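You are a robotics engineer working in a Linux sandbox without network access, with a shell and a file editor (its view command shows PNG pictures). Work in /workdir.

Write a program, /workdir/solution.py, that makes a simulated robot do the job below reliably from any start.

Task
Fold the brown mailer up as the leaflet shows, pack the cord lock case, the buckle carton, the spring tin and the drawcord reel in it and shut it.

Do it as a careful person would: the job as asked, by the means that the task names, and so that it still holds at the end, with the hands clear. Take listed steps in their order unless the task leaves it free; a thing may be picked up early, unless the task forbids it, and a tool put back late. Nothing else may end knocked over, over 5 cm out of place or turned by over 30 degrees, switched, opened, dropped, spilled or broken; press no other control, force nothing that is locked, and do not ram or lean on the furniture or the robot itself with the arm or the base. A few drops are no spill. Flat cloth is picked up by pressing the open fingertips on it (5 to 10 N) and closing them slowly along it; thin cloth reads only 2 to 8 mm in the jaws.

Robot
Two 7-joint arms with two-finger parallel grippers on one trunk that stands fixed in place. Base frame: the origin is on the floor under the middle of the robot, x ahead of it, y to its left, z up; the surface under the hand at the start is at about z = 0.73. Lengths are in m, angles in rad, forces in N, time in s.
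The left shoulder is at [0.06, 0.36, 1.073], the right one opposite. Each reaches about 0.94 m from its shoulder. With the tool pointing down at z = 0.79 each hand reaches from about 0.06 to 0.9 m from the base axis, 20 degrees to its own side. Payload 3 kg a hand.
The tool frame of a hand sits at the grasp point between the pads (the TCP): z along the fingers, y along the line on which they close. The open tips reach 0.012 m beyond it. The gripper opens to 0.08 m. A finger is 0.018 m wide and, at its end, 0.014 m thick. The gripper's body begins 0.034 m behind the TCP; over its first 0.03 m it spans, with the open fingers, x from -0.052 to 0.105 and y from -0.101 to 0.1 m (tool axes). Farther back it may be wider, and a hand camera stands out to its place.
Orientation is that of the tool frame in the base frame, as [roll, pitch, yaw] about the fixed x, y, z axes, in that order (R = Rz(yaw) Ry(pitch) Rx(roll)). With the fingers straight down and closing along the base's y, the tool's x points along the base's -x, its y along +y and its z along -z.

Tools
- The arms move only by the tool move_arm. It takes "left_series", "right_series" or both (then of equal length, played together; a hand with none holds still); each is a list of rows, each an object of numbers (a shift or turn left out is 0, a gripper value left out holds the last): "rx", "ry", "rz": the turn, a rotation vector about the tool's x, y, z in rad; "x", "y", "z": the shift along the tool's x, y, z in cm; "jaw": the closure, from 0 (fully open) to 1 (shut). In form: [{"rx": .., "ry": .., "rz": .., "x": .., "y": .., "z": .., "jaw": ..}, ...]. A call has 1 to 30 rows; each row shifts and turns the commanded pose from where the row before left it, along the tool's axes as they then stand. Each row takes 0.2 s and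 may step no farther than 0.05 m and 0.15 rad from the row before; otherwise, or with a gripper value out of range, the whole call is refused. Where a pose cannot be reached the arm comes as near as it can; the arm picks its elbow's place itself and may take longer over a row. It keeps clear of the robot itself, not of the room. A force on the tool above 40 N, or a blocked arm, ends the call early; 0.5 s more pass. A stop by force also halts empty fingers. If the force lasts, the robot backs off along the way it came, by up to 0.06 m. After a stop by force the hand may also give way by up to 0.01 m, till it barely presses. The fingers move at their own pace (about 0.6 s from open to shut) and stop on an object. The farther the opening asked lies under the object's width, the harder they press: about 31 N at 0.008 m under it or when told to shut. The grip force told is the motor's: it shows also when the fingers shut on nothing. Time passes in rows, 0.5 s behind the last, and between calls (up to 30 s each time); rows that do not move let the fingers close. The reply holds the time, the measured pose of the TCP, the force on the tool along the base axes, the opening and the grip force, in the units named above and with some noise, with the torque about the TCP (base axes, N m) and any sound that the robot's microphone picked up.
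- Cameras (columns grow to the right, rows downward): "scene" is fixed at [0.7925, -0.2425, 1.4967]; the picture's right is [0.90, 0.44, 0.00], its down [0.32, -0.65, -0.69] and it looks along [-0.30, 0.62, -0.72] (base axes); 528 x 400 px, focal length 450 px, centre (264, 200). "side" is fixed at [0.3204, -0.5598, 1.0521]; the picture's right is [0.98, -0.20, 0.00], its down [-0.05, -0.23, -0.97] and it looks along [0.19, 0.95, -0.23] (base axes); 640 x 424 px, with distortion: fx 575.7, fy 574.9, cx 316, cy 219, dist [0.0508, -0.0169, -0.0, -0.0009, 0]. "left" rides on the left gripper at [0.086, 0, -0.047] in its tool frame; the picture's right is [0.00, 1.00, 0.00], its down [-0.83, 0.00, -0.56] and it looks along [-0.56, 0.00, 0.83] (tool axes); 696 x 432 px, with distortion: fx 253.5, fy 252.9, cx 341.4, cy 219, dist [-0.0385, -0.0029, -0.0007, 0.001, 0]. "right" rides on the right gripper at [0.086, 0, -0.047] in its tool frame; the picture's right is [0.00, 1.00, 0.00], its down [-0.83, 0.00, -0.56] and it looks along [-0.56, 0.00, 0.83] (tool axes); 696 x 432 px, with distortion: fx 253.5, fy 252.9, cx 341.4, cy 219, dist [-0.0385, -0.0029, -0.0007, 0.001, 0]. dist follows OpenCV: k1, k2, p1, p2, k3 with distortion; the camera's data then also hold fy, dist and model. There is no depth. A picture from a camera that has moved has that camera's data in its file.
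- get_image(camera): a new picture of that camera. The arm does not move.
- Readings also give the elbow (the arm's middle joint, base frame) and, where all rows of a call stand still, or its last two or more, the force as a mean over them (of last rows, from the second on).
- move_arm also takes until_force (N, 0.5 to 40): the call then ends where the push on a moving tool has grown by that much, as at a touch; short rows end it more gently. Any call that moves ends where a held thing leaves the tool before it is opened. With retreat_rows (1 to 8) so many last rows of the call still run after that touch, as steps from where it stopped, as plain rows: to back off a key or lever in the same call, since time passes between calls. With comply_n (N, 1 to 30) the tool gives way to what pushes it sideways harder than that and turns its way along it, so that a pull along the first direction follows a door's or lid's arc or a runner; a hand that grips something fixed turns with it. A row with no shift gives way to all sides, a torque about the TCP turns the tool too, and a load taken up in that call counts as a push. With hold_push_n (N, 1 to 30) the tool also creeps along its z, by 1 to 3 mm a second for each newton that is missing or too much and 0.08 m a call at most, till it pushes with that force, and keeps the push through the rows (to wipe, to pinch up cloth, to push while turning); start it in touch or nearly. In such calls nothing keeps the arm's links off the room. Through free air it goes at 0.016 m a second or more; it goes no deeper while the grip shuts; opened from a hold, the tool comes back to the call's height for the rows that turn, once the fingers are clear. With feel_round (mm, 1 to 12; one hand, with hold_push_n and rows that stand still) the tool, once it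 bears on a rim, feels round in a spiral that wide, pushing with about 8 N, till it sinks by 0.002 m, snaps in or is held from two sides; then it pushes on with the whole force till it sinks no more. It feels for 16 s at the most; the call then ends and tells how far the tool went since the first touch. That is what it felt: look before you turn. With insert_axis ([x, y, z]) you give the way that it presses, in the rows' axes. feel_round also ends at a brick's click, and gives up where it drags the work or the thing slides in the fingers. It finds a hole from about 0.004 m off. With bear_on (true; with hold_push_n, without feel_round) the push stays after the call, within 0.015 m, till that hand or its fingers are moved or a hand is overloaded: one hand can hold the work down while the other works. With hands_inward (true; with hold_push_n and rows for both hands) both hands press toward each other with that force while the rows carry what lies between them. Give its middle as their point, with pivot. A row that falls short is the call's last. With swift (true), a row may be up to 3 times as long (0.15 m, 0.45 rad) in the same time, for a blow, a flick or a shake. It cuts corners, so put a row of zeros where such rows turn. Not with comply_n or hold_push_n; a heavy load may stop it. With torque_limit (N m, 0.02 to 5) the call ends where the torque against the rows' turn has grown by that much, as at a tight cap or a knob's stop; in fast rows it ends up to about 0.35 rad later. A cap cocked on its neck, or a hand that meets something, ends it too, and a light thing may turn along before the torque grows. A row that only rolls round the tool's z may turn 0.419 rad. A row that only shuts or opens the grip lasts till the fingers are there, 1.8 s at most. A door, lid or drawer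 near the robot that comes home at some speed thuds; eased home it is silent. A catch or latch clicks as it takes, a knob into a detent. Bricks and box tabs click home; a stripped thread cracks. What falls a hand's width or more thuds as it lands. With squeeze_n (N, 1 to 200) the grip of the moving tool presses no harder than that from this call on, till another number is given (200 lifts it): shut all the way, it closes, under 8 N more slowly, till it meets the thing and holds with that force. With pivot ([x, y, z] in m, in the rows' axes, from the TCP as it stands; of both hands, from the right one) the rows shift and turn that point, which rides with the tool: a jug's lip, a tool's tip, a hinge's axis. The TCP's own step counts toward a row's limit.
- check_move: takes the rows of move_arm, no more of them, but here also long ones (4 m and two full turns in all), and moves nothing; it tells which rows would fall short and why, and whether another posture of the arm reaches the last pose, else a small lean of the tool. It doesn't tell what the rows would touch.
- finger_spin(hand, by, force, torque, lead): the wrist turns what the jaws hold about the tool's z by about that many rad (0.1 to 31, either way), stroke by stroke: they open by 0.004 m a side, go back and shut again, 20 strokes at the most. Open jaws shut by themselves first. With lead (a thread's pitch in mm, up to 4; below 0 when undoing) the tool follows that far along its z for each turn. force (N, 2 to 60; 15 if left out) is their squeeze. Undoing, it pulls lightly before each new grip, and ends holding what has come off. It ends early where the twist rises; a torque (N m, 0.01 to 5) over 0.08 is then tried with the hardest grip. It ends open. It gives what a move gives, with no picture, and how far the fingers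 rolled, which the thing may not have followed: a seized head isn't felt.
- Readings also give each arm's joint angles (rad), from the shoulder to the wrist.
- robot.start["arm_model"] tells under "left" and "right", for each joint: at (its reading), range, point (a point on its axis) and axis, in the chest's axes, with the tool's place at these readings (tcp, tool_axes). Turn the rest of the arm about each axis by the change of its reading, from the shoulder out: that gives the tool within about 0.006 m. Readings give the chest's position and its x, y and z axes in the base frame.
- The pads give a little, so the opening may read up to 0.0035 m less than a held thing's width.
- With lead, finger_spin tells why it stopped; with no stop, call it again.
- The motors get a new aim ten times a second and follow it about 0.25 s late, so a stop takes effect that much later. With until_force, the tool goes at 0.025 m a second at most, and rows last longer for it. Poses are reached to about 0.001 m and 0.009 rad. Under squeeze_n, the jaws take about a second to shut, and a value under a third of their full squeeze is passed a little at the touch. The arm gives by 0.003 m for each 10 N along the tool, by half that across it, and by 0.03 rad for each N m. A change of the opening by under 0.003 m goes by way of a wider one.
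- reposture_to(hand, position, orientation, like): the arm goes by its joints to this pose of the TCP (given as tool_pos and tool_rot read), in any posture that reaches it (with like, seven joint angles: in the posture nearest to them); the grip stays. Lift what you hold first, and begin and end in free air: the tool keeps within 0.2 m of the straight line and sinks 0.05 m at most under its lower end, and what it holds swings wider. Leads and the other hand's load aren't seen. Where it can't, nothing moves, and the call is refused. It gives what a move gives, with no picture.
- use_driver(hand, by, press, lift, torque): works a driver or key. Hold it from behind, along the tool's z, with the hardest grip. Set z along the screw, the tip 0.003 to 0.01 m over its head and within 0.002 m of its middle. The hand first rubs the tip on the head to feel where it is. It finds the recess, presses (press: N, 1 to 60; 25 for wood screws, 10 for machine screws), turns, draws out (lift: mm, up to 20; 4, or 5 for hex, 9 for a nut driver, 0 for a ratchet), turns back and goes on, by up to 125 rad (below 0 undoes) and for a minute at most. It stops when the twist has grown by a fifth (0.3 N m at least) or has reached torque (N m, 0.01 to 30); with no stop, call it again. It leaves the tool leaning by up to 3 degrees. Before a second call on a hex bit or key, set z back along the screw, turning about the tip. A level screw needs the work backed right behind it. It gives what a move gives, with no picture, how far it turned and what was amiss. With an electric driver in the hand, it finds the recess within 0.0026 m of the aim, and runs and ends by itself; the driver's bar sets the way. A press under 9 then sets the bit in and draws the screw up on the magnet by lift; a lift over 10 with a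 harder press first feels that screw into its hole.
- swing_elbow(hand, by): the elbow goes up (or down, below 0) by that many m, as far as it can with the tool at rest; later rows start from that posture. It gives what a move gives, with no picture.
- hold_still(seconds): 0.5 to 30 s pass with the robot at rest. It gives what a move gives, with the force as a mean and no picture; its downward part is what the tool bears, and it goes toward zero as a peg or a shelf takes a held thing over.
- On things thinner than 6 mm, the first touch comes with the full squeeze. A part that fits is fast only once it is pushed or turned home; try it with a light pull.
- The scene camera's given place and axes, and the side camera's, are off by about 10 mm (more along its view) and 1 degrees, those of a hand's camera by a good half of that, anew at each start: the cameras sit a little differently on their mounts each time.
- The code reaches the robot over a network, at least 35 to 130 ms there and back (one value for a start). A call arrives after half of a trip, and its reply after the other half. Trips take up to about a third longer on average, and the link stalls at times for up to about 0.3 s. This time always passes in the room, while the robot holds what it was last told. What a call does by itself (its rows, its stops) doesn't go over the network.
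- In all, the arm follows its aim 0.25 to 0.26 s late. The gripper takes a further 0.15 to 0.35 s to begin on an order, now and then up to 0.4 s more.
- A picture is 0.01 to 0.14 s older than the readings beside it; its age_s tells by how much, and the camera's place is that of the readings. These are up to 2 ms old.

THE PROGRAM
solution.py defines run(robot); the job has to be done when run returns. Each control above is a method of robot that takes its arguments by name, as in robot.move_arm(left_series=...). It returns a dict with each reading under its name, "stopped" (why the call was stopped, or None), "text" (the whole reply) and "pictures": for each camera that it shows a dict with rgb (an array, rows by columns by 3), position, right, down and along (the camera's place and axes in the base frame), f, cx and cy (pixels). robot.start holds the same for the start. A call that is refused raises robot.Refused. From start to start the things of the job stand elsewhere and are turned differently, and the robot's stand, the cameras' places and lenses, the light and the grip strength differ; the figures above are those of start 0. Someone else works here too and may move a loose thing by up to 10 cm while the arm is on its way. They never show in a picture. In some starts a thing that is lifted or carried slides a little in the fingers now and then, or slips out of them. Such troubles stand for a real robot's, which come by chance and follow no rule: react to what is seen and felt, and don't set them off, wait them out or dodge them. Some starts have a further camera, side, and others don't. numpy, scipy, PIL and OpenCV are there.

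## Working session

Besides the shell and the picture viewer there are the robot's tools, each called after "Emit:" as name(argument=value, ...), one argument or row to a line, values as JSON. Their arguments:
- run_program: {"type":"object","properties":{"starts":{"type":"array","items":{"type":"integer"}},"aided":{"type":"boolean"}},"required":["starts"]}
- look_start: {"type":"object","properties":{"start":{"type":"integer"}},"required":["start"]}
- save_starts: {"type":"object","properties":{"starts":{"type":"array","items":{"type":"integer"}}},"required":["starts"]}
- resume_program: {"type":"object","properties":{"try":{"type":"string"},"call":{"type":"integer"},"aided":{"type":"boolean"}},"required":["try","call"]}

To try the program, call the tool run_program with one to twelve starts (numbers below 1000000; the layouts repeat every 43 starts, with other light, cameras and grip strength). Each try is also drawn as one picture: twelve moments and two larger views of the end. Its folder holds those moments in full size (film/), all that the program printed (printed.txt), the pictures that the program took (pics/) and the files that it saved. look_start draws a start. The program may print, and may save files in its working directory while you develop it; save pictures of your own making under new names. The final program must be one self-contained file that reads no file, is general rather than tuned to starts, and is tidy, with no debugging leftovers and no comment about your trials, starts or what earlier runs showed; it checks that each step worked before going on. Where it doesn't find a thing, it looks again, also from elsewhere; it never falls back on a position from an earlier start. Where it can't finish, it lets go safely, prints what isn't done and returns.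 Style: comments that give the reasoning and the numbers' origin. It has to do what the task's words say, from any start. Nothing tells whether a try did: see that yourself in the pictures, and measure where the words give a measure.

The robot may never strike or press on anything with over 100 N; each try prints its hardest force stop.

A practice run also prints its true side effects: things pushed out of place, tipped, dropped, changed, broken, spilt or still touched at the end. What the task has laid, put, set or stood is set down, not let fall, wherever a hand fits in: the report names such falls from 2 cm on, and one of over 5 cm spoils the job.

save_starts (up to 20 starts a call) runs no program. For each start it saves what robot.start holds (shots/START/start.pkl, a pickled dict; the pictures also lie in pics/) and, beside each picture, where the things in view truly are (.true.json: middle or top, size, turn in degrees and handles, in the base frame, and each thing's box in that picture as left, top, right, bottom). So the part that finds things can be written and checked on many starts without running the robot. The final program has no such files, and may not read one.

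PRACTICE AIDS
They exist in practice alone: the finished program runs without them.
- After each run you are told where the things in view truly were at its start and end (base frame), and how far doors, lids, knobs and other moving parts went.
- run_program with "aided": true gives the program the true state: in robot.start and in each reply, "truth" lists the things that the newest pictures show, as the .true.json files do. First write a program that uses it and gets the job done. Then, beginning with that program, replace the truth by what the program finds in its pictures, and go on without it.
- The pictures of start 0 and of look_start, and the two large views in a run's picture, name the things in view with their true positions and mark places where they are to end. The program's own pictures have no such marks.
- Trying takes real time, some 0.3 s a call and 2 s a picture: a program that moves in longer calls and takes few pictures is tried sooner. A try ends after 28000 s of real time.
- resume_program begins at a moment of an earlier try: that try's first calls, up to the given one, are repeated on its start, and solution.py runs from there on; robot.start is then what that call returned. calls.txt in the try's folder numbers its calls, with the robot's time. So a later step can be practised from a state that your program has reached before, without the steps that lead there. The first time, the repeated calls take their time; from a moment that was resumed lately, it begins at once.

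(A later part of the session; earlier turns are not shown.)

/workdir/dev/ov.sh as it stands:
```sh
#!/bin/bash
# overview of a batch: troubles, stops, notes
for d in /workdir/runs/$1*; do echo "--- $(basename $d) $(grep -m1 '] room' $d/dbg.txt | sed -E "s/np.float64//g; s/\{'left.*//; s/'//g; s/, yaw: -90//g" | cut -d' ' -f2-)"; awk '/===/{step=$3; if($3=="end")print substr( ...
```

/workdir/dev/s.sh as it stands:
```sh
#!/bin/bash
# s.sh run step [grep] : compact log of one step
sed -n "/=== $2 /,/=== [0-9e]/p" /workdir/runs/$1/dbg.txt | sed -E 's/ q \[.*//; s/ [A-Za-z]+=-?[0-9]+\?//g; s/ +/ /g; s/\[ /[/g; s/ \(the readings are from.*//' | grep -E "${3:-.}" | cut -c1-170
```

Emit:
run_program(
  starts=[18,20,3,8,23,27],
  aided=true,
)

```text
start 18: the program ran to its end; ended at 821 s after 420 calls; force stops 6, the hardest at 57 N; side effects: none; picture: runs/060_start18/film.png
truly, at the start (base frame, m): brown mailer middle [0.334, 0.074, 0.731], turned -91.0 degrees; cord lock case middle [0.643, 0.242, 0.741], turned -78.0 degrees; brown mailer inside top [0.338, 0.074, 0.733], turned -91.0 degrees; buckle carton middle [0.492, 0.298, 0.74], turned -152.0 degrees; spring tin middle [0.603, 0.522, 0.74], turned -121.0 degrees; drawcord reel middle [0.393, 0.359, 0.74], turned -154.0 degrees; brown mailer lid middle [0.501, 0.072, 0.731], turned to -0.0 degrees (shut 90.0, open 0.0); brown mailer back wall middle [0.418, 0.073, 0.731], turned to -0.0 degrees (shut 90.0, open 0.0); brown mailer left lid wing middle [0.503, 0.175, 0.731], turned to 0.0 degrees (shut 90.0, open 0.0); brown mailer tuck flap middle [0.58, 0.071, 0.731], turned to -0.0 degrees (shut 90.0, open 0.0); brown mailer right lid wing middle [0.501, -0.031, 0.731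], turned to 0.0 degrees (shut 90.0, open 0.0); brown mailer left back ear middle [0.418, 0.187, 0.731], turned to 0.0 degrees (shut 90.0, open 0.0); brown mailer right back ear middle [0.416, -0.042, 0.731], turned to 0.0 degrees (shut 90.0, open 0.0); brown mailer left outer wall middle [0.335, 0.196, 0.731], turned to -0.0 degrees (shut 90.0, open 0.0); brown mailer left inner wall middle [0.335, 0.26, 0.731], turned to 0.0 degrees (shut 90.0, open 0.0); brown mailer right outer wall middle [0.332, -0.049, 0.731], turned to -0.0 degrees (shut 90.0, open 0.0)
truly, at the end (base frame, m): brown mailer middle [0.494, 0.03, 0.731], turned -84.0 degrees; cord lock case middle [0.521, 0.055, 0.744], turned 96.0 degrees; brown mailer inside top [0.498, 0.03, 0.733], turned -84.0 degrees; buckle carton middle [0.478, -0.015, 0.743], turned -84.0 degrees; spring tin middle [0.533, -0.012, 0.743], turned -73.0 degrees; drawcord reel middle [0.467, 0.06, 0.743], turned -118.0 degrees; brown mailer left wall top middle [0.484, 0.119, 0.79], turned to 86.9 degrees (shut 90.0, open 0.0); brown mailer right wall top middle [0.504, -0.06, 0.789], turned to 91.9 degrees (shut 90.0, open 0.0); brown mailer left lid wing middle [0.492, 0.109, 0.768], turned to 96.4 degrees (shut 90.0, open 0.0); brown mailer left outer wall middle [0.484, 0.123, 0.761], turned to 89.5 degrees (shut 90.0, open 0.0); brown mailer right lid wing middle [0.51, -0.05, 0.768], turned to 92.5 degrees (shut 90.0, open 0.0); brown mailer left back ear middle [0.518, 0.123, 0.761], turned to 89.4 degrees (shut 90.0, open 0.0); brown mailer right outer wall middle [0.505, -0.063, 0.761], turned to 89.5 degrees (shut 90.0, open 0.0); brown mailer left inner wall middle [0.485, 0.115, 0.761], turned to 92.4 degrees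 (shut 90.0, open 0.0); brown mailer right front ear middle [0.473, -0.064, 0.759], turned to 89.5 degrees (shut 90.0, open 0.0); brown mailer right inner wall middle [0.504, -0.056, 0.761], turned to 87.4 degrees (shut 90.0, open 0.0)
truly, parts that move: brown mailer lid turns from 90 (shut) to 0 (open) degrees: -0 at the start, -0.3 to 96.1 on the way, 96.1 at the end; brown mailer back wall turns from 90 (shut) to 0 (open) degrees: -0 at the start, -0.1 to 91.3 on the way, 84.4 at the end; brown mailer left lid wing turns from 90 (shut) to 0 (open) degrees: 0 at the start, -0.7 to 172 on the way, 96.4 at the end; brown mailer tuck flap turns from 90 (shut) to 0 (open) degrees: -0 at the start, -2.5 to 107.6 on the way, 82.8 at the end; brown mailer right lid wing turns from 90 (shut) to 0 (open) degrees: 0 at the start, -0.7 to 172 on the way, 92.5 at the end; brown mailer left back ear turns from 90 (shut) to 0 (open) degrees: 0 at the start, 0 to 149.4 on the way, 89.4 at the end; brown mailer right back ear turns from 90 (shut) to 0 (open) degrees: 0 at the start, 0 to 145.6 on the way, 89.5 at the end; brown mailer left outer wall turns from 90 (shut) to 0 (open) degrees: -0 at the start, -0 to 90.4 on the way, 89.5 at the end
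[420] === end t=821 real 1375 L=96? B=84? lW=96 T=83? rW=92

start 20: the program ran to its end; ended at 760 s after 358 calls; force stops 0; side effects: none; picture: runs/060_start20/film.png
truly, at the start (base frame, m): brown mailer middle [0.464, 0.171, 0.731], turned -118.0 degrees; cord lock case middle [0.429, 0.438, 0.741], turned -10.0 degrees; brown mailer inside top [0.467, 0.169, 0.733], turned -118.0 degrees; buckle carton middle [0.587, 0.532, 0.74], turned 15.0 degrees; spring tin middle [0.337, 0.357, 0.74], turned 50.0 degrees; drawcord reel middle [0.507, 0.45, 0.74], turned 107.0 degrees; brown mailer right back ear middle [0.483, 0.031, 0.731], turned to 0.0 degrees (shut 90.0, open 0.0); brown mailer right outer wall middle [0.406, 0.063, 0.731], turned to -0.0 degrees (shut 90.0, open 0.0); brown mailer right lid wing middle [0.563, 0.0, 0.731], turned to 0.0 degrees (shut 90.0, open 0.0); brown mailer right wall top middle [0.391, 0.034, 0.731], turned to 0.0 degrees (shut 90.0, open 0.0); brown mailer back wall middle [0.538, 0.131, 0.731], turned to -0.0 degrees (shut 90.0, open 0.0); brown mailer right inner wall middle [0.375, 0.006, 0.731], turned to 0.0 degrees (shut 90.0, open 0.0); brown mailer lid middle [0.611, 0.091, 0.731], turned to -0.0 degrees (shut 90.0, open 0.0); brown mailer right front ear middle [0.336, 0.109, 0.731], turned to -0.0 degrees (shut 90.0, open 0.0); liner ring middle [0.425, -0.165, 0.75], turned -90.0 degrees; brown mailer front wall middle [0.39, 0.211, 0.731], turned to 0.0 degrees (shut 90.0, open 0.0)
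truly, at the end (base frame, m): brown mailer middle [0.49, 0.13, 0.731], turned -87.0 degrees; cord lock case middle [0.515, 0.153, 0.744], turned 93.0 degrees; brown mailer inside top [0.494, 0.13, 0.733], turned -87.0 degrees; buckle carton middle [0.468, 0.088, 0.743], turned -87.0 degrees; spring tin middle [0.52, 0.086, 0.743], turned 15.0 degrees; drawcord reel middle [0.463, 0.161, 0.743], turned 110.0 degrees; brown mailer left wall top middle [0.485, 0.22, 0.79], turned to 88.6 degrees (shut 90.0, open 0.0); brown mailer right wall top middle [0.494, 0.04, 0.79], turned to 87.3 degrees (shut 90.0, open 0.0); brown mailer left lid wing middle [0.493, 0.211, 0.767], turned to 93.1 degrees (shut 90.0, open 0.0); brown mailer right lid wing middle [0.501, 0.05, 0.767], turned to 95.3 degrees (shut 90.0, open 0.0); brown mailer left outer wall middle [0.485, 0.223, 0.761], turned to 89.5 degrees (shut 90.0, open 0.0); brown mailer right outer wall middle [0.495, 0.036, 0.761], turned to 89.5 degrees (shut 90.0, open 0.0); brown mailer right front ear middle [0.463, 0.038, 0.76], turned to 89.5 degrees (shut 90.0, open 0.0); brown mailer right inner wall middle [0.494, 0.043, 0.761], turned to 92.0 degrees (shut 90.0, open 0.0); brown mailer left inner wall middle [0.486, 0.216, 0.761], turned to 90.7 degrees (shut 90.0, open 0.0); brown mailer left back ear middle [0.519, 0.222, 0.761], turned to 89.4 degrees (shut 90.0, open 0.0)
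truly, parts that move: brown mailer right back ear turns from 90 (shut) to 0 (open) degrees: 0 at the start, 0 to 146 on the way, 89.5 at the end; brown mailer right outer wall turns from 90 (shut) to 0 (open) degrees: -0 at the start, -0 to 93.4 on the way, 89.5 at the end; brown mailer right lid wing turns from 90 (shut) to 0 (open) degrees: 0 at the start, -1.4 to 172 on the way, 95.3 at the end; brown mailer right wall top turns from 90 (shut) to 0 (open) degrees: 0 at the start, -0.5 to 96.5 on the way, 87.3 at the end; brown mailer back wall turns from 90 (shut) to 0 (open) degrees: -0 at the start, -0.1 to 91.3 on the way, 84.2 at the end; brown mailer right inner wall turns from 90 (shut) to 0 (open) degrees: 0 at the start, 0 to 106.4 on the way, 92 at the end; brown mailer lid turns from 90 (shut) to 0 (open) degrees: -0 at the start, -0.7 to 96.8 on the way, 96.8 at the end; brown mailer right front ear turns from 90 (shut) to 0 (open) degrees: -0 at the start, -0 to 97.4 on the way, 89.5 at the end
[358] === end t=759 real 1257 rbe=90? rO=90 rW=95 rP=87 B=84

start 3: the program ran to its end; ended at 859 s after 425 calls; force stops 0; side effects: none; picture: runs/060_start3/film.png
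truly, at the start (base frame, m): brown mailer middle [0.573, 0.222, 0.731], turned 127.0 degrees; cord lock case middle [0.57, 0.44, 0.741], turned 166.0 degrees; brown mailer inside top [0.57, 0.22, 0.733], turned 127.0 degrees; buckle carton middle [0.432, 0.491, 0.74], turned 53.0 degrees; spring tin middle [0.711, 0.405, 0.74], turned -156.0 degrees; drawcord reel middle [0.668, 0.574, 0.74], turned 146.0 degrees; brown mailer right inner wall middle [0.462, 0.372, 0.731], turned to 0.0 degrees (shut 90.0, open 0.0); brown mailer tuck flap middle [0.375, 0.075, 0.731], turned to -0.0 degrees (shut 90.0, open 0.0); brown mailer right wall top middle [0.481, 0.346, 0.731], turned to 0.0 degrees (shut 90.0, open 0.0); brown mailer lid middle [0.439, 0.122, 0.731], turned to -0.0 degrees (shut 90.0, open 0.0); brown mailer left lid wing middle [0.5, 0.039, 0.731], turned to 0.0 degrees (shut 90.0, open 0.0); brown mailer right back ear middle [0.438, 0.264, 0.731], turned to 0.0 degrees (shut 90.0, open 0.0); brown mailer right outer wall middle [0.5, 0.32, 0.731], turned to -0.0 degrees (shut 90.0, open 0.0); liner ring middle [0.475, -0.115, 0.75], turned -90.0 degrees; brown mailer right lid wing middle [0.377, 0.205, 0.731], turned to 0.0 degrees (shut 90.0, open 0.0); brown mailer back wall middle [0.505, 0.172, 0.731], turned to -0.0 degrees (shut 90.0, open 0.0)
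truly, at the end (base frame, m): brown mailer middle [0.497, 0.187, 0.731], turned -77.0 degrees; cord lock case middle [0.518, 0.216, 0.744], turned -78.0 degrees; brown mailer inside top [0.501, 0.188, 0.733], turned -77.0 degrees; buckle carton middle [0.482, 0.143, 0.743], turned 103.0 degrees; spring tin middle [0.533, 0.148, 0.743], turned -50.0 degrees; drawcord reel middle [0.464, 0.214, 0.743], turned -142.0 degrees; brown mailer right lid wing middle [0.519, 0.11, 0.808], turned to 96.4 degrees (shut 90.0, open 0.0); brown mailer right wall top middle [0.516, 0.099, 0.79], turned to 82.2 degrees (shut 90.0, open 0.0); brown mailer tuck flap middle [0.45, 0.177, 0.862], turned to 30.0 degrees (shut 90.0, open 0.0); brown mailer right outer wall middle [0.517, 0.096, 0.761], turned to 89.5 degrees (shut 90.0, open 0.0); brown mailer right inner wall middle [0.516, 0.103, 0.762], turned to 97.0 degrees (shut 90.0, open 0.0); brown mailer right back ear middle [0.549, 0.106, 0.761], turned to 89.4 degrees (shut 90.0, open 0.0); brown mailer right front ear middle [0.485, 0.092, 0.76], turned to 89.5 degrees (shut 90.0, open 0.0); brown mailer lid middle [0.515, 0.191, 0.824], turned to 55.4 degrees (shut 90.0, open 0.0); liner ring middle [0.475, -0.115, 0.75], turned -90.0 degrees; brown mailer back wall middle [0.553, 0.2, 0.761], turned to 85.2 degrees (shut 90.0, open 0.0)
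truly, parts that move: brown mailer right inner wall turns from 90 (shut) to 0 (open) degrees: 0 at the start, 0 to 111 on the way, 97 at the end; brown mailer tuck flap turns from 90 (shut) to 0 (open) degrees: -0 at the start, -4 to 72 on the way, 30 at the end; brown mailer right wall top turns from 90 (shut) to 0 (open) degrees: 0 at the start, -0.4 to 97.3 on the way, 82.2 at the end; brown mailer lid turns from 90 (shut) to 0 (open) degrees: -0 at the start, -0.2 to 93.1 on the way, 55.4 at the end; brown mailer left lid wing turns from 90 (shut) to 0 (open) degrees: 0 at the start, -1.8 to 172 on the way, 95.5 at the end; brown mailer right back ear turns from 90 (shut) to 0 (open) degrees: 0 at the start, 0 to 145.2 on the way, 89.4 at the end; brown mailer right outer wall turns from 90 (shut) to 0 (open) degrees: -0 at the start, -0.1 to 92.3 on the way, 89.5 at the end; brown mailer right lid wing turns from 90 (shut) to 0 (open) degrees: 0 at the start, -1.3 to 172 on the way, 96.4 at the end
[425] === end t=859 real 1357 rI=97 T=30 rP=82 L=55 lW=96? r

start 8: the program ran to its end; ended at 839 s after 398 calls; force stops 0; side effects: none; picture: runs/060_start8/film.png
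truly, at the start (base frame, m): brown mailer middle [0.416, 0.18, 0.731], turned -114.0 degrees; cord lock case middle [0.704, 0.323, 0.741], turned 119.0 degrees; brown mailer inside top [0.419, 0.178, 0.733], turned -114.0 degrees; buckle carton middle [0.596, 0.391, 0.74], turned 163.0 degrees; spring tin middle [0.56, 0.487, 0.74], turned -5.0 degrees; drawcord reel middle [0.635, 0.507, 0.74], turned 32.0 degrees; brown mailer right back ear middle [0.444, 0.041, 0.731], turned to 0.0 degrees (shut 90.0, open 0.0); brown mailer right outer wall middle [0.365, 0.068, 0.731], turned to -0.0 degrees (shut 90.0, open 0.0); brown mailer right wall top middle [0.352, 0.039, 0.731], turned to 0.0 degrees (shut 90.0, open 0.0); brown mailer left front ear middle [0.387, 0.318, 0.731], turned to -0.0 degrees (shut 90.0, open 0.0); brown mailer right inner wall middle [0.339, 0.01, 0.731], turned to 0.0 degrees (shut 90.0, open 0.0); brown mailer right lid wing middle [0.526, 0.016, 0.731], turned to 0.0 degrees (shut 90.0, open 0.0); brown mailer back wall middle [0.493, 0.145, 0.731], turned to -0.0 degrees (shut 90.0, open 0.0); brown mailer right front ear middle [0.293, 0.11, 0.731], turned to -0.0 degrees (shut 90.0, open 0.0); brown mailer left inner wall middle [0.492, 0.35, 0.731], turned to 0.0 degrees (shut 90.0, open 0.0); brown mailer left wall top middle [0.479, 0.321, 0.731], turned to 0.0 degrees (shut 90.0, open 0.0)
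truly, at the end (base frame, m): brown mailer middle [0.512, 0.08, 0.731], turned -73.0 degrees; cord lock case middle [0.532, 0.107, 0.744], turned 106.0 degrees; brown mailer inside top [0.516, 0.081, 0.733], turned -73.0 degrees; buckle carton middle [0.501, 0.033, 0.743], turned -73.0 degrees; spring tin middle [0.551, 0.044, 0.743], turned -74.0 degrees; drawcord reel middle [0.478, 0.103, 0.743], turned -41.0 degrees; brown mailer right lid wing middle [0.541, 0.005, 0.809], turned to 95.5 degrees (shut 90.0, open 0.0); brown mailer right wall top middle [0.539, -0.006, 0.79], turned to 82.8 degrees (shut 90.0, open 0.0); brown mailer tuck flap middle [0.467, 0.065, 0.86], turned to 37.6 degrees (shut 90.0, open 0.0); brown mailer right outer wall middle [0.54, -0.01, 0.761], turned to 89.5 degrees (shut 90.0, open 0.0); brown mailer right inner wall middle [0.538, -0.003, 0.762], turned to 96.4 degrees (shut 90.0, open 0.0); brown mailer right back ear middle [0.571, 0.004, 0.761], turned to 89.4 degrees (shut 90.0, open 0.0); brown mailer right front ear middle [0.509, -0.016, 0.76], turned to 89.5 degrees (shut 90.0, open 0.0); brown mailer lid middle [0.53, 0.085, 0.824], turned to 54.3 degrees (shut 90.0, open 0.0); brown mailer back wall middle [0.567, 0.097, 0.761], turned to 85.3 degrees (shut 90.0, open 0.0); brown mailer front wall middle [0.458, 0.063, 0.76], turned to 88.7 degrees (shut 90.0, open 0.0)
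truly, parts that move: brown mailer right back ear turns from 90 (shut) to 0 (open) degrees: 0 at the start, 0 to 137.1 on the way, 89.4 at the end; brown mailer right outer wall turns from 90 (shut) to 0 (open) degrees: -0 at the start, -0.2 to 91.8 on the way, 89.5 at the end; brown mailer right wall top turns from 90 (shut) to 0 (open) degrees: 0 at the start, -0.4 to 98.3 on the way, 82.8 at the end; brown mailer left front ear turns from 90 (shut) to 0 (open) degrees: -0 at the start, -0 to 90 on the way, 89.5 at the end; brown mailer right inner wall turns from 90 (shut) to 0 (open) degrees: 0 at the start, 0 to 110.4 on the way, 96.4 at the end; brown mailer right lid wing turns from 90 (shut) to 0 (open) degrees: 0 at the start, -0.4 to 172 on the way, 95.5 at the end; brown mailer back wall turns from 90 (shut) to 0 (open) degrees: -0 at the start, -0.1 to 91.3 on the way, 85.3 at the end; brown mailer right front ear turns from 90 (shut) to 0 (open) degrees: -0 at the start, -0 to 94 on the way, 89.5 at the end
[398] === end t=839 real 1365 rbe=89 rO=90 rP=83 lfe=90? rI=

start 23: the program ran to its end; ended at 804 s after 394 calls; force stops 0; side effects: none; picture: runs/060_start23/film.png
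truly, at the start (base frame, m): brown mailer middle [0.49, 0.133, 0.731], turned -97.0 degrees; cord lock case middle [0.788, 0.446, 0.741], turned 107.0 degrees; brown mailer inside top [0.494, 0.132, 0.733], turned -97.0 degrees; buckle carton middle [0.537, 0.467, 0.74], turned -138.0 degrees; spring tin middle [0.616, 0.314, 0.74], turned -76.0 degrees; drawcord reel middle [0.692, 0.425, 0.74], turned 172.0 degrees; brown mailer right front ear middle [0.393, 0.03, 0.731], turned to -0.0 degrees (shut 90.0, open 0.0); brown mailer right outer wall middle [0.475, 0.011, 0.731], turned to -0.0 degrees (shut 90.0, open 0.0); brown mailer front wall middle [0.407, 0.143, 0.731], turned to -0.0 degrees (shut 90.0, open 0.0); brown mailer right wall top middle [0.471, -0.021, 0.731], turned to 0.0 degrees (shut 90.0, open 0.0); brown mailer right inner wall middle [0.467, -0.052, 0.731], turned to 0.0 degrees (shut 90.0, open 0.0); brown mailer right back ear middle [0.558, 0.009, 0.731], turned to 0.0 degrees (shut 90.0, open 0.0); brown mailer back wall middle [0.574, 0.122, 0.731], turned to -0.0 degrees (shut 90.0, open 0.0); brown mailer left front ear middle [0.422, 0.257, 0.731], turned to -0.0 degrees (shut 90.0, open 0.0); brown mailer left inner wall middle [0.514, 0.318, 0.731], turned to 0.0 degrees (shut 90.0, open 0.0); brown mailer left outer wall middle [0.505, 0.254, 0.731], turned to -0.0 degrees (shut 90.0, open 0.0)
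truly, at the end (base frame, m): brown mailer middle [0.518, 0.076, 0.731], turned -68.0 degrees; cord lock case middle [0.536, 0.105, 0.744], turned -68.0 degrees; brown mailer inside top [0.522, 0.078, 0.733], turned -68.0 degrees; buckle carton middle [0.515, 0.029, 0.743], turned -68.0 degrees; spring tin middle [0.558, 0.044, 0.743], turned 15.0 degrees; drawcord reel middle [0.481, 0.097, 0.743], turned -166.0 degrees; brown mailer right lid wing middle [0.556, 0.004, 0.812], turned to 92.9 degrees (shut 90.0, open 0.0); brown mailer right wall top middle [0.552, -0.008, 0.79], turned to 87.6 degrees (shut 90.0, open 0.0); brown mailer tuck flap middle [0.48, 0.06, 0.862], turned to 48.5 degrees (shut 90.0, open 0.0); brown mailer right outer wall middle [0.554, -0.011, 0.761], turned to 89.5 degrees (shut 90.0, open 0.0); brown mailer right inner wall middle [0.551, -0.004, 0.761], turned to 91.6 degrees (shut 90.0, open 0.0); brown mailer right back ear middle [0.584, 0.006, 0.762], turned to 89.4 degrees (shut 90.0, open 0.0); brown mailer lid middle [0.539, 0.085, 0.827], turned to 51.7 degrees (shut 90.0, open 0.0); brown mailer right front ear middle [0.523, -0.019, 0.76], turned to 89.5 degrees (shut 90.0, open 0.0); liner ring middle [0.584, -0.185, 0.75], turned -84.0 degrees; brown mailer back wall middle [0.572, 0.098, 0.761], turned to 84.0 degrees (shut 90.0, open 0.0)
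truly, parts that move: brown mailer right front ear turns from 90 (shut) to 0 (open) degrees: -0 at the start, -0.3 to 94.9 on the way, 89.5 at the end; brown mailer right outer wall turns from 90 (shut) to 0 (open) degrees: -0 at the start, -0.3 to 92.3 on the way, 89.5 at the end; brown mailer front wall turns from 90 (shut) to 0 (open) degrees: -0 at the start, -0 to 123.8 on the way, 89 at the end; brown mailer right wall top turns from 90 (shut) to 0 (open) degrees: 0 at the start, -0.6 to 96 on the way, 87.6 at the end; brown mailer right inner wall turns from 90 (shut) to 0 (open) degrees: 0 at the start, 0 to 109.8 on the way, 91.6 at the end; brown mailer right back ear turns from 90 (shut) to 0 (open) degrees: 0 at the start, 0 to 145.3 on the way, 89.4 at the end; brown mailer back wall turns from 90 (shut) to 0 (open) degrees: -0 at the start, -0.3 to 91.3 on the way, 84 at the end; brown mailer left front ear turns from 90 (shut) to 0 (open) degrees: -0 at the start, -0.5 to 90 on the way, 89.5 at the end
[394] === end t=804 real 1259 rfe=90 rO=90 F=89? rP=88 rI=92

start 27: the program ran to its end; ended at 130 s after 64 calls; force stops 0; side effects: none; picture: runs/060_start27/film.png
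truly, at the start (base frame, m): brown mailer middle [0.461, 0.128, 0.731], turned -147.0 degrees; cord lock case middle [0.576, 0.405, 0.741], turned 103.0 degrees; brown mailer inside top [0.463, 0.125, 0.733], turned -147.0 degrees; buckle carton middle [0.705, 0.43, 0.74], turned -157.0 degrees; spring tin middle [0.438, 0.526, 0.74], turned 109.0 degrees; drawcord reel middle [0.464, 0.341, 0.74], turned 166.0 degrees; brown mailer left lid wing middle [0.639, 0.042, 0.731], turned to 0.0 degrees (shut 90.0, open 0.0); brown mailer lid middle [0.551, -0.013, 0.731], turned to -0.0 degrees (shut 90.0, open 0.0); brown mailer tuck flap middle [0.594, -0.079, 0.731], turned to -0.0 degrees (shut 90.0, open 0.0); brown mailer left back ear middle [0.602, 0.12, 0.731], turned to 0.0 degrees (shut 90.0, open 0.0); mailer leaflet middle [0.788, 0.134, 0.863], turned -80.0 degrees; brown mailer back wall middle [0.507, 0.057, 0.731], turned to -0.0 degrees (shut 90.0, open 0.0); brown mailer right lid wing middle [0.465, -0.069, 0.731], turned to 0.0 degrees (shut 90.0, open 0.0); brown mailer left outer wall middle [0.564, 0.194, 0.731], turned to -0.0 degrees (shut 90.0, open 0.0); brown mailer left wall top middle [0.592, 0.212, 0.731], turned to 0.0 degrees (shut 90.0, open 0.0); brown mailer right back ear middle [0.41, -0.003, 0.731], turned to 0.0 degrees (shut 90.0, open 0.0)
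truly, at the end (base frame, m): brown mailer middle [0.499, 0.103, 0.732], turned -142.0 degrees; cord lock case middle [0.576, 0.405, 0.741], turned 103.0 degrees; brown mailer inside top [0.502, 0.1, 0.733], turned -142.0 degrees; buckle carton middle [0.379, 0.412, 0.74], turned 172.0 degrees; spring tin middle [0.438, 0.526, 0.74], turned 109.0 degrees; drawcord reel middle [0.468, 0.371, 0.74], turned 151.0 degrees; brown mailer front wall middle [0.454, 0.162, 0.753], turned to 48.4 degrees (shut 90.0, open 0.0); brown mailer right front ear middle [0.364, 0.092, 0.752], turned to -0.0 degrees (shut 90.0, open 0.0); brown mailer left outer wall middle [0.596, 0.178, 0.732], turned to 0.0 degrees (shut 90.0, open 0.0); brown mailer left back ear middle [0.641, 0.107, 0.732], turned to 0.1 degrees (shut 90.0, open 0.0); brown mailer back wall middle [0.551, 0.036, 0.732], turned to -0.0 degrees (shut 90.0, open 0.0); brown mailer left front ear middle [0.545, 0.232, 0.752], turned to 0.0 degrees (shut 90.0, open 0.0); brown mailer left wall top middle [0.622, 0.198, 0.732], turned to -0.0 degrees (shut 90.0, open 0.0); brown mailer right outer wall middle [0.403, 0.028, 0.732], turned to 0.0 degrees (shut 90.0, open 0.0); brown mailer left inner wall middle [0.647, 0.217, 0.732], turned to -0.0 degrees (shut 90.0, open 0.0); brown mailer left lid wing middle [0.684, 0.033, 0.732], turned to 0.1 degrees (shut 90.0, open 0.0)
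truly, parts that move: brown mailer left lid wing turns from 90 (shut) to 0 (open) degrees: 0 at the start, 0 to 0.1 on the way, 0.1 at the end; brown mailer lid turns from 90 (shut) to 0 (open) degrees: -0 at the start, -0 to -0 on the way, 0 at the end; brown mailer tuck flap turns from 90 (shut) to 0 (open) degrees: -0 at the start, -0 to -0 on the way, -0 at the end; brown mailer left back ear turns from 90 (shut) to 0 (open) degrees: 0 at the start, 0 to 0.1 on the way, 0.1 at the end; brown mailer back wall turns from 90 (shut) to 0 (open) degrees: -0 at the start, -0 to 0.1 on the way, -0 at the end; brown mailer right lid wing turns from 90 (shut) to 0 (open) degrees: 0 at the start, 0 to 0 on the way, 0 at the end; brown mailer left outer wall turns from 90 (shut) to 0 (open) degrees: -0 at the start, -0 to 0.1 on the way, 0 at the end; brown mailer left wall top turns from 90 (shut) to 0 (open) degrees: 0 at the start, 0 to 0 on the way, -0 at the end
[64] === end t=130 real 177 F=48 M(-21,11,2) y-52 t0
```

```bash
cd /workdir; cp -r src bak/src_060; dev/ov.sh 060 | cut -c1-170
```

```text
--- 060_start18 room 256.0 548.0 740.0 {x: (399.0), y: 28.0} {x: 490, y: 28.0} 
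  7: [190] STOP stopped in row 2 (right hand): the held thing left the tool
  7: [201] STOP stopped in row 1 (left hand): the arm was blocked (arm near the other arm)
  8: [230] STOP stopped in row 4 (left hand): the force on the tool passed its limit at 40 N 
  8: [232] STOP stopped in row 3 (left hand): the force on the tool passed its limit at 55 N 
  8: [234] STOP stopped in row 3 (left hand): the force on the tool passed its limit at 51 N 
  8: rolling in the left wall: stopped in row 3 (left hand): the force on the tool passed its limit at 51 N 
  8: [252] STOP stopped in row 4 (left hand): the force on the tool passed its limit at 40 N 
  8: [254] STOP stopped in row 3 (left hand): the force on the tool passed its limit at 57 N 
  8: [256] STOP stopped in row 3 (left hand): the force on the tool passed its limit at 56 N 
  8: rolling in the left wall: stopped in row 3 (left hand): the force on the tool passed its limit at 56 N 
  8: [281] STOP stopped in row 1 (left hand): the held thing left the tool
  14: [373] STOP stopped in row 2 (left hand): the held thing left the tool
[420] === end t=821 real 1375 L=96? B=84? lW=96 T=83? rW=92 lbe=89 rbe=90? lO=90 lI=92 rO=90 lP=87 lfe=90? F=90? rP=92 rI=87 rfe=90 M(-0,-1,1) y-1 t0
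--- 060_start20 room 206.0 650.0 750.0 {x: (403.0), y: 130.0} {x: 490, y: 130.0} 
  7: [200] STOP stopped in row 3 (right hand): the held thing left the tool
  8: [229] STOP stopped in row 3 (left hand): the held thing left the tool
[358] === end t=759 real 1257 rbe=90? rO=90 rW=95 rP=87 B=84? rI=92 L=97? rfe=90 F=89? lO=90 lbe=89 lP=89 lfe=90? lI=91 lW=93 T=82? M(0,-0,1) y-0 t0
--- 060_start23 room 206.0 600.0 894.0 {x: 420, y: 80.0} {x: 490, y: 80.0} 
  7: [195] STOP stopped in row 4 (left hand): the arm was blocked (arm near the other arm)
  16: shutting the lid: the lid has not stayed shut
  16: shutting the lid: the left arm cannot reach
  16: shutting the lid: the left arm cannot reach
  16: shutting the lid: the left arm cannot reach
  16: Not done: shutting the lid
[394] === end t=804 real 1259 rfe=90 rO=90 F=89? rP=88 rI=92 rbe=89 B=84 lfe=90? lI=91? lO=90? lbe=89? lP=89? lW=93? L=52 rW=93 T=48 M(-1,-1,1) y-1 t0
--- 060_start27 room 254.0 602.0 688.0 {x: (353.0), y: 82.0} {x: (488.0), y: 82.0} 
  2: raising the front wall: the right hand fell short
  2: [56] NOTE ['right hand out of reach, approached as far as the arm can: row 3 (row 3: the arm would meet the other arm; short by 0.007 m and 
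  2: [57] NOTE ['right hand out of reach, approached as far as the arm can: row 1 (row 1: the arm would meet the other arm; short by 0.027 m and 
  2: raising the front wall: the right hand fell short
  2: [58] NOTE ['right hand out of reach, approached as far as the arm can: row 1 (row 1: the arm would meet the other arm; short by 0.005 m and 
  2: [59] NOTE ['right hand out of reach, approached as far as the arm can: row 1 (row 1: the arm would meet the other arm; short by 0.016 m and 
  2: [60] NOTE ['right hand out of reach, approached as far as the arm can: row 1 (row 1: the arm would meet the other arm; short by 0.028 m and 
  2: raising the front wall: the right hand fell short
  2: [61] NOTE ['right hand out of reach, approached as far as the arm can: row 1 (row 1: the arm would meet the other arm; short by 0.005 m and 
  2: [62] NOTE ['right hand out of reach, approached as far as the arm can: row 1 (row 1: the arm would meet the other arm; short by 0.017 m and 
  2: [63] NOTE ['right hand out of reach, approached as far as the arm can: row 1 (row 1: the arm would meet the other arm; short by 0.028 m and 
  2: raising the front wall: the right hand fell short
  2: [64] NOTE ['right hand out of reach, approached as far as the arm can: row 1 (row 1: the arm would meet the other arm; short by 0.005 m and 
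  2: Not done: raising the front wall
[64] === end t=130 real 177 F=48 M(-21,11,2) y-52 t0
--- 060_start3 room 206.0 702.0 802.0 {x: 420, y: 182.0} {x: 490, y: 182.0} 
  7: [230] STOP stopped in row 1 (right hand): the held thing left the tool
  7: [232] STOP stopped in row 1 (right hand): the held thing left the tool
  8: [261] STOP stopped in row 1 (left hand): the held thing left the tool
  16: shutting the lid: the lid has not stayed shut
  16: shutting the lid: the left arm cannot reach
  16: shutting the lid: the left arm cannot reach
  16: shutting the lid: the left arm cannot reach
  16: Not done: shutting the lid
[425] === end t=859 real 1357 rI=97 T=30 rP=82 L=55 lW=96? rbe=89 rO=90 rW=96 B=85 lbe=89? lO=90? lP=95? lI=85? F=88? rfe=90 lfe=90? M(0,-1,1) y0 t0
--- 060_start8 room 304.0 598.0 780.0 {x: 420, y: 78.0} {x: 490, y: 78.0} 
  7: [198] STOP stopped in row 2 (left hand): the arm was blocked (arm near the other arm)
  8: [234] STOP stopped in row 1 (left hand): the held thing left the tool
  16: shutting the lid: the lid has not stayed shut
  16: shutting the lid: the left arm cannot reach
  16: shutting the lid: the left arm cannot reach
  16: shutting the lid: the left arm cannot reach
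  16: Not done: shutting the lid
[398] === end t=839 real 1365 rbe=89 rO=90 rP=83 lfe=90? rI=96 rW=96 B=85 rfe=90 lI=85? lP=94? lbe=89? lO=90? L=54 F=89 lW=95? T=38 M(1,-2,1) y-0 t0
```

```bash
cd /workdir; dev/s.sh 060_start23 16 | head -26 | sed -E 's/ [lr](O|P|I|fe|be)=[0-9]+//g'; echo; dev/s.sh 060_start20 16 | head -18| sed -E 's/ [lr](O|P|I|fe|be)=[0-9]+//g'; for s in 3 8 18; do echo; dev/s.sh 060_start$s 16 'shut_lid|LOOK|hold_l' | head -12| sed -E 's/ [lr](O|P|I|fe|be)=[0-9]+//g'; done
```

```text
[339] === 16 shutting the lid t=699 real 1126
[340] swing r cost 0.2 [0.7 0.1 -0.2 2.1 0.7 0.8 1.5] 
[341] LOOK r 0.96 err(1.1,2.6) -0.6 rP88(+5) rI92(-4) T50(+3)
[342] approach:957 r [137 83 160] e [-1.3 -0.9 0.4] F [-0.6 0.1 0.3] w 0.0 | F=89 B=90 lW=94 L=3 rW=93 M(-1,-2,1) y1 t0
[343] shut_lid:1937 r [77 83 160] e [3.3 -0.2 -1.8] F [-0.7 0.6 -0.2] w 0.0 | B=90 lW=94 L=3 rW=93 T=47 M(-1,-2,1) y1 t0
[344] shut_lid:1938 r [77 -8 118] e [0.1 0.3 0.4] F [-0.1 -1. 2.2] w 0.0 | lW=94 L=57 rW=93 M(-1,-3,1) y-0 t0
[345] shut_lid:1939 r [117 40 186] e [0.9 -2.1 0.5] F [-0.7 -0.6 0.3] w 0.0 | F=89 B=91 lW=94 L=27 rW=93 M(-1,-2,1) y1 t0
[346] swing:839 r [117 40 247] e [0.4 -1. 0.3] F [-0.1 0.6 0. ] w 0.0 | F=89 B=91 lW=94 L=27 T=47 M(-1,-2,1) y1 t0
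[347] swing r cost 0.6 [0.8 0.2 0.1 2. -0. 0.9 -0.7] 
[348] LOOK r 1.00 err(0.6,0.8) -0.4 rP88(+5) rI92(-4) T53(+6)
[349] approach:957 r [0 -22 199] e [1.1 0.1 -0.9] F [0. 1.1 1. ] w 25.0 | F=89 B=91 lW=94 L=27 T=47 M(-1,-1,1) y0 t0
[350] shut_lid:1945 r [0 -24 86] e [0.9 -0.2 -0.2] F [-1.1 -3.4 1.4] w 53.5 | F=89 lW=93 L=80 rW=93 T=72 M(-0,13,1) y6 t0
[351] shut_lid:1949 r [0 -25 76] e [0.4 0.3 1.7] F [4. 0.9 7.1] w 61.0 | F=89 lW=93 L=90 rW=93 T=36 M(-0,13,1) y6 t0
[352] shut_lid:1950 r [0 -35 92] e [0.2 -2.4 -1.5] F [-0.8 -2.4 1.1] w 0.0 | F=89 B=84 lW=93 L=81 T=54 M(6,38,1) y20 t0
[353] shut_lid:1953 r [0 -35 72] e [0.5 -1.2 4.5] F [3. -8.5 12. ] w 0.0 | F=89 B=84 lW=93 L=88 T=53 M(6,39,1) y20 t0
[355] shut_lid:1955 r [0 -35 244] e [-0.9 2.8 2.2] F [0.6 -1.7 0.3] w 0.0 | F=89 B=84 lW=93 L=52 T=49 M(6,40,1) y21 t0
[356] release:973 l [-160 -1 91] e [-2.1 1.7 1.3] F [0.6 0.4 -0.3] w 80.0 | F=89 B=84 lW=93 L=52 T=49 M(7,38,1) y20 t0
[357] shut_lid:1957 l [-160 -1 244] e [-0.3 -0.1 -0. ] F [0.3 -0. 0.4] w 80.0 | F=89 lW=93 L=52 rW=93 T=49 M(7,38,1) y20 t0
[358] swing l cost 0.6 [0.3 -0.3 -0.1 2.5 -0. 1. -1.4] 
[359] swing r cost 0.3 [0.6 -0.2 -0.1 2.3 -0. 1. -1. ] 
[361] LOOK lr 1.00 err(0.2,0.9) 0.2 B84(-0) L53(+1) rP88(+5) rI92(-4) T48(-0)
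shutting the lid: the lid has not stayed shut
[362] swing l cost 0.1 [0.3 -0.3 -0.1 2.5 -0. 1. -1.4] 
[363] swing r cost 0.2 [0.6 -0.2 -0.1 2.3 -0. 1. -1. ] 
[365] LOOK lr 1.00 err(0.2,1.1) 0.2 B84(+0) L52(+0) rP88(+5) rI92(-4) T48(-1)
[366] swing r cost 0.6 [0.6 0.3 -0.2 2. 0.8 1. 1. ] 

[336] === 16 shutting the lid t=712 real 1186
[337] swing r cost 0.2 [0.7 0.2 -0.2 2. 0.7 0.8 1.6] 
[338] LOOK r 1.00 err(0.2,1.6) -0.3 T39(-8)
[339] approach:957 r [137 83 160] e [-0.9 -0.4 -0.7] F [0. 0.3 0. ] w 0.0 | rW=95 B=89 F=89 lW=93 M(-0,-2,1) y0 t0
[340] shut_lid:1937 r [77 83 160] e [0.1 -0.9 -0.6] F [0.4 0.2 1. ] w 0.0 | rW=95 F=89 lW=93 T=46 M(-0,-2,1) y0 t0
[341] shut_lid:1938 r [77 -8 118] e [-0.9 -0.2 0.7] F [-0.2 0. 2.2] w 0.0 | rW=95 L=57 lW=93 M(-0,-2,1) y0 t0
[342] shut_lid:1939 r [117 40 186] e [1.2 -0.9 0.3] F [0.5 0.6 -0.9] w 0.0 | rW=95 B=91 L=27 F=89 lW=93 M(-0,-2,1) y0 t0
[343] swing:839 r [117 40 258] e [-0.7 -0.1 -0.3] F [0. 0.4 0.5] w 0.0 | B=91 L=27 F=89 lW=93 T=46 M(-0,-2,1) y0 t0
[344] swing r cost 0.6 [0.8 0.3 0.1 1.8 -0. 1. -0.7] 
[345] LOOK r 0.99 err(-0.5,2.5) -0.2 T40(-7)
[346] approach:957 r [0 -22 199] e [0.2 -0.9 -0. ] F [-1.1 0. -0.2] w 25.1 | B=91 L=27 F=89 lW=93 T=46 M(0,-2,1) y0 t0
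[347] shut_lid:1945 r [0 -24 86] e [-0.6 -0.6 0.6] F [0. -2.4 2.3] w 53.5 | rW=95 L=76 F=89 lW=93 T=95 M(-0,2,1) y1 t0
[348] shut_lid:1949 r [0 -25 76] e [-0.3 0.5 0.7] F [0.5 -2. 3. ] w 60.9 | rW=95 L=92 F=89 lW=93 T=86 M(-0,2,1) y1 t0
[349] shut_lid:1950 r [0 -35 92] e [-0. 0.4 -0.5] F [0.8 0.5 0.5] w 0.2 | L=92 F=89 lW=93 T=86 M(-0,2,1) y1 t0
[350] shut_lid:1953 r [0 -35 72] e [0.3 0.5 -0.1] F [-0. -0.1 0.7] w 0.2 | rW=95 L=97 F=89 lW=93 T=82 M(-0,2,1) y1 t0
[352] shut_lid:1955 r [0 -35 255] e [0.8 1.4 0.8] F [-0.4 0.5 -1.1] w 0.2 | B=84 L=97 F=89 lW=93 T=82 M(-0,2,1) y1 t0
[353] release:973 l [-160 -1 91] e [-0.1 0.6 -1.5] F [0.6 -0.8 0.6] w 79.9 | B=84 L=97 F=89 lW=93 T=82 M(-1,3,1) y1 t0
[354] shut_lid:1957 l [-160 -1 255] e [-0. 0.9 -0.3] F [0.9 -0. 1.4] w 79.9 | rW=95 L=97 F=89 lW=93 T=82 M(-1,3,1) y1 t0

[372] LOOK r 1.00 err(-0.2,1.7) -0.2 rP88(+6) rI92(-5) lP88(-7) lI92(+6) T50(+3)
[374] shut_lid:1937 r [77 83 160] e [-0.2 1.3 -0.2] F [0.9 1.1 -0.7] w 0.0 | T=47 lW=95 rW=97 F=89 M(0,-2,2) y0 t0
[375] shut_lid:1938 r [77 -8 118] e [-0.3 -1.5 0.7] F [0.2 -0.8 3.1] w 0.0 | L=57 lW=95 rW=97 M(0,-2,1) y-1 t0
[376] shut_lid:1939 r [117 40 186] e [2.3 -0.9 1.4] F [-0.9 0. 0.9] w 0.0 | L=27 lW=95 rW=97 B=91 F=89 M(0,-2,1) y-1 t0
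[379] LOOK r 1.00 err(-0.6,1.3) -0.4 rP88(+6) rI92(-5) lP88(-7) lI92(+7)
[381] shut_lid:1945 r [0 -24 86] e [-0.8 0.1 -0. ] F [-0.1 -2.1 1.7] w 53.2 | T=72 L=79 lW=96 rW=96 F=89 M(-3,15,1) y6 t0
[382] shut_lid:1949 r [0 -25 76] e [-0.2 1.4 1.5] F [2.5 -0.3 7. ] w 61.0 | T=35 L=90 lW=96 rW=96 F=89 M(-3,14,1) y6 t0
[383] shut_lid:1950 r [0 -35 92] e [-0.4 0.6 0.2] F [-1. -0.7 1.3] w 0.1 | T=38 L=84 lW=99 rW=96 F=89 M(-1,21,1) y10 t0
[384] shut_lid:1953 r [0 -35 72] e [-0.7 1.2 4.6] F [3.7 -3.9 10.8] w 0.1 | T=14 L=93 lW=96 F=88 M(-1,21,1) y10 t0
[386] shut_lid:1955 r [0 -35 248] e [-0.6 4.7 1.3] F [-0.3 0.7 0.4] w 0.1 | T=30 L=81 lW=96 B=85 F=88 M(-1,21,1) y10 t0
[388] shut_lid:1957 l [-160 -1 248] e [-0.6 1.3 -0.1] F [0.3 -0.1 0. ] w 79.5 | T=30 L=56 lW=96 rW=96 F=88 M(-2,21,1) y10 t0
[392] LOOK lr 1.00 err(0.9,0.6) -0.2 B85(-0) L56(+1) rP88(+6) rI92(-5) lP88(-7) lI92(+7) T29(-1)

[345] LOOK r 1.00 err(0.1,1.7) 0.1 rP88(+5) rI92(-5) lP88(-7) lI92(+6)
[347] shut_lid:1937 r [77 83 160] e [0.7 -0.4 0.5] F [0.6 -0.1 0.2] w 0.0 | rW=96 B=90 lW=95 T=47 M(-0,-2,1) y-0 t0
[348] shut_lid:1938 r [77 -8 118] e [-0.1 -0.6 0.8] F [-0.5 -0.5 2.9] w 0.0 | rW=96 L=57 lW=95 M(-0,-2,1) y-0 t0
[349] shut_lid:1939 r [117 40 186] e [0.1 -1.1 -0. ] F [-0.2 -0.2 0.8] w 0.0 | rW=96 B=91 L=27 F=89 lW=95 M(-0,-2,1) y-0 t0
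[352] LOOK r 0.99 err(-0.1,2.0) 0.1 rP88(+5) rI92(-4) lP88(-7) lI92(+6)
[354] shut_lid:1945 r [0 -24 86] e [0.3 0.1 0.6] F [1.1 -0. 2.1] w 52.5 | rW=96 L=80 F=89 lW=97 T=62 M(-3,20,1) y9 t0
[355] shut_lid:1949 r [0 -25 76] e [0.4 0.7 2. ] F [2.1 -1.5 6. ] w 60.3 | rW=96 L=90 F=89 lW=95 T=33 M(-3,20,1) y9 t0
[356] shut_lid:1950 r [0 -35 92] e [0.4 -1.5 -0.2] F [1.7 -3.8 2.9] w 0.0 | rW=96 L=83 F=89 lW=98 T=49 M(-0,29,1) y15 t0
[357] shut_lid:1953 r [0 -35 72] e [0.5 -1.8 3.7] F [5.3 -7.4 10.5] w 0.0 | L=92 F=89 lW=95 T=25 M(-0,29,1) y15 t0
[359] shut_lid:1955 r [0 -35 249] e [1.2 1.8 -0.7] F [-0.1 -0.5 -0.7] w 0.0 | B=85 L=87 F=89 lW=95 T=37 M(-0,29,1) y15 t0
[361] shut_lid:1957 l [-160 -1 249] e [0. -0.1 0.6] F [0.2 -0.2 0.5] w 80.3 | rW=96 L=55 F=89 lW=95 T=38 M(-1,28,1) y15 t0
[365] LOOK lr 1.00 err(1.6,0.9) 0.9 B85(-0) L56(+1) rP88(+5) rI92(-4) lP88(-6) lI92(+7) T32(-5)

[400] LOOK r 0.99 err(-0.2,1.0) 0.0 rP88(-6) rI92(+7)
[402] shut_lid:1937 r [77 83 160] e [-1.2 -0.9 -0.9] F [-0.4 0.1 -0.2] w 0.2 | B=89 lW=96 T=48 rW=93 M(0,-1,1) y-0 t0
[403] shut_lid:1938 r [77 -8 118] e [-0.9 0.1 -0.2] F [0.8 1.1 2.5] w 0.2 | L=57 lW=96 rW=93 M(0,-1,1) y-0 t0
[404] shut_lid:1939 r [117 40 186] e [-0.2 -0.9 -0.2] F [-0.5 -0.3 1. ] w 0.2 | L=27 B=91 lW=96 rW=93 F=90 M(0,-1,1) y-0 t0
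[407] LOOK r 0.99 err(-2.1,1.8) -0.1 rP88(-6) rI92(+6)
[409] shut_lid:1945 r [0 -24 86] e [0. 0.4 0.7] F [3.5 -4.3 5.7] w 53.5 | L=71 lW=96 T=108 rW=93 F=90 M(2,-1,1) y0 t0
[410] shut_lid:1949 r [0 -25 76] e [0.1 0.9 0.2] F [0.2 -2.2 2.5] w 60.1 | L=90 B=87 lW=96 T=89 F=90 M(2,-1,1) y0 t0
[411] shut_lid:1950 r [0 -35 92] e [-1.2 -0.2 -0.9] F [-0.6 -0.2 0.6] w 0.3 | L=90 lW=96 T=88 rW=92 F=90 M(6,12,1) y7 t0
[412] shut_lid:1953 r [0 -35 72] e [-0.2 1.2 0.7] F [1. 0.9 0.4] w 0.3 | L=96 lW=96 T=83 F=90 M(6,12,1) y7 t0
[414] shut_lid:1955 r [0 -35 249] e [-0.9 0.7 0.4] F [-0.2 0.3 -0.4] w 0.3 | L=96 B=84 lW=96 T=83 F=90 M(6,12,1) y7 t0
[416] shut_lid:1957 l [-160 -1 249] e [-1.4 -0.9 -0.4] F [0. -1.1 0.6] w 79.7 | L=96 lW=96 T=83 F=90 M(-0,13,1) y7 t0
[420] LOOK lr 0.96 err(0.2,0.6) 0.5 B84(-1) L87(-9) rP88(-4) rI92(+5) T84(+2)
```

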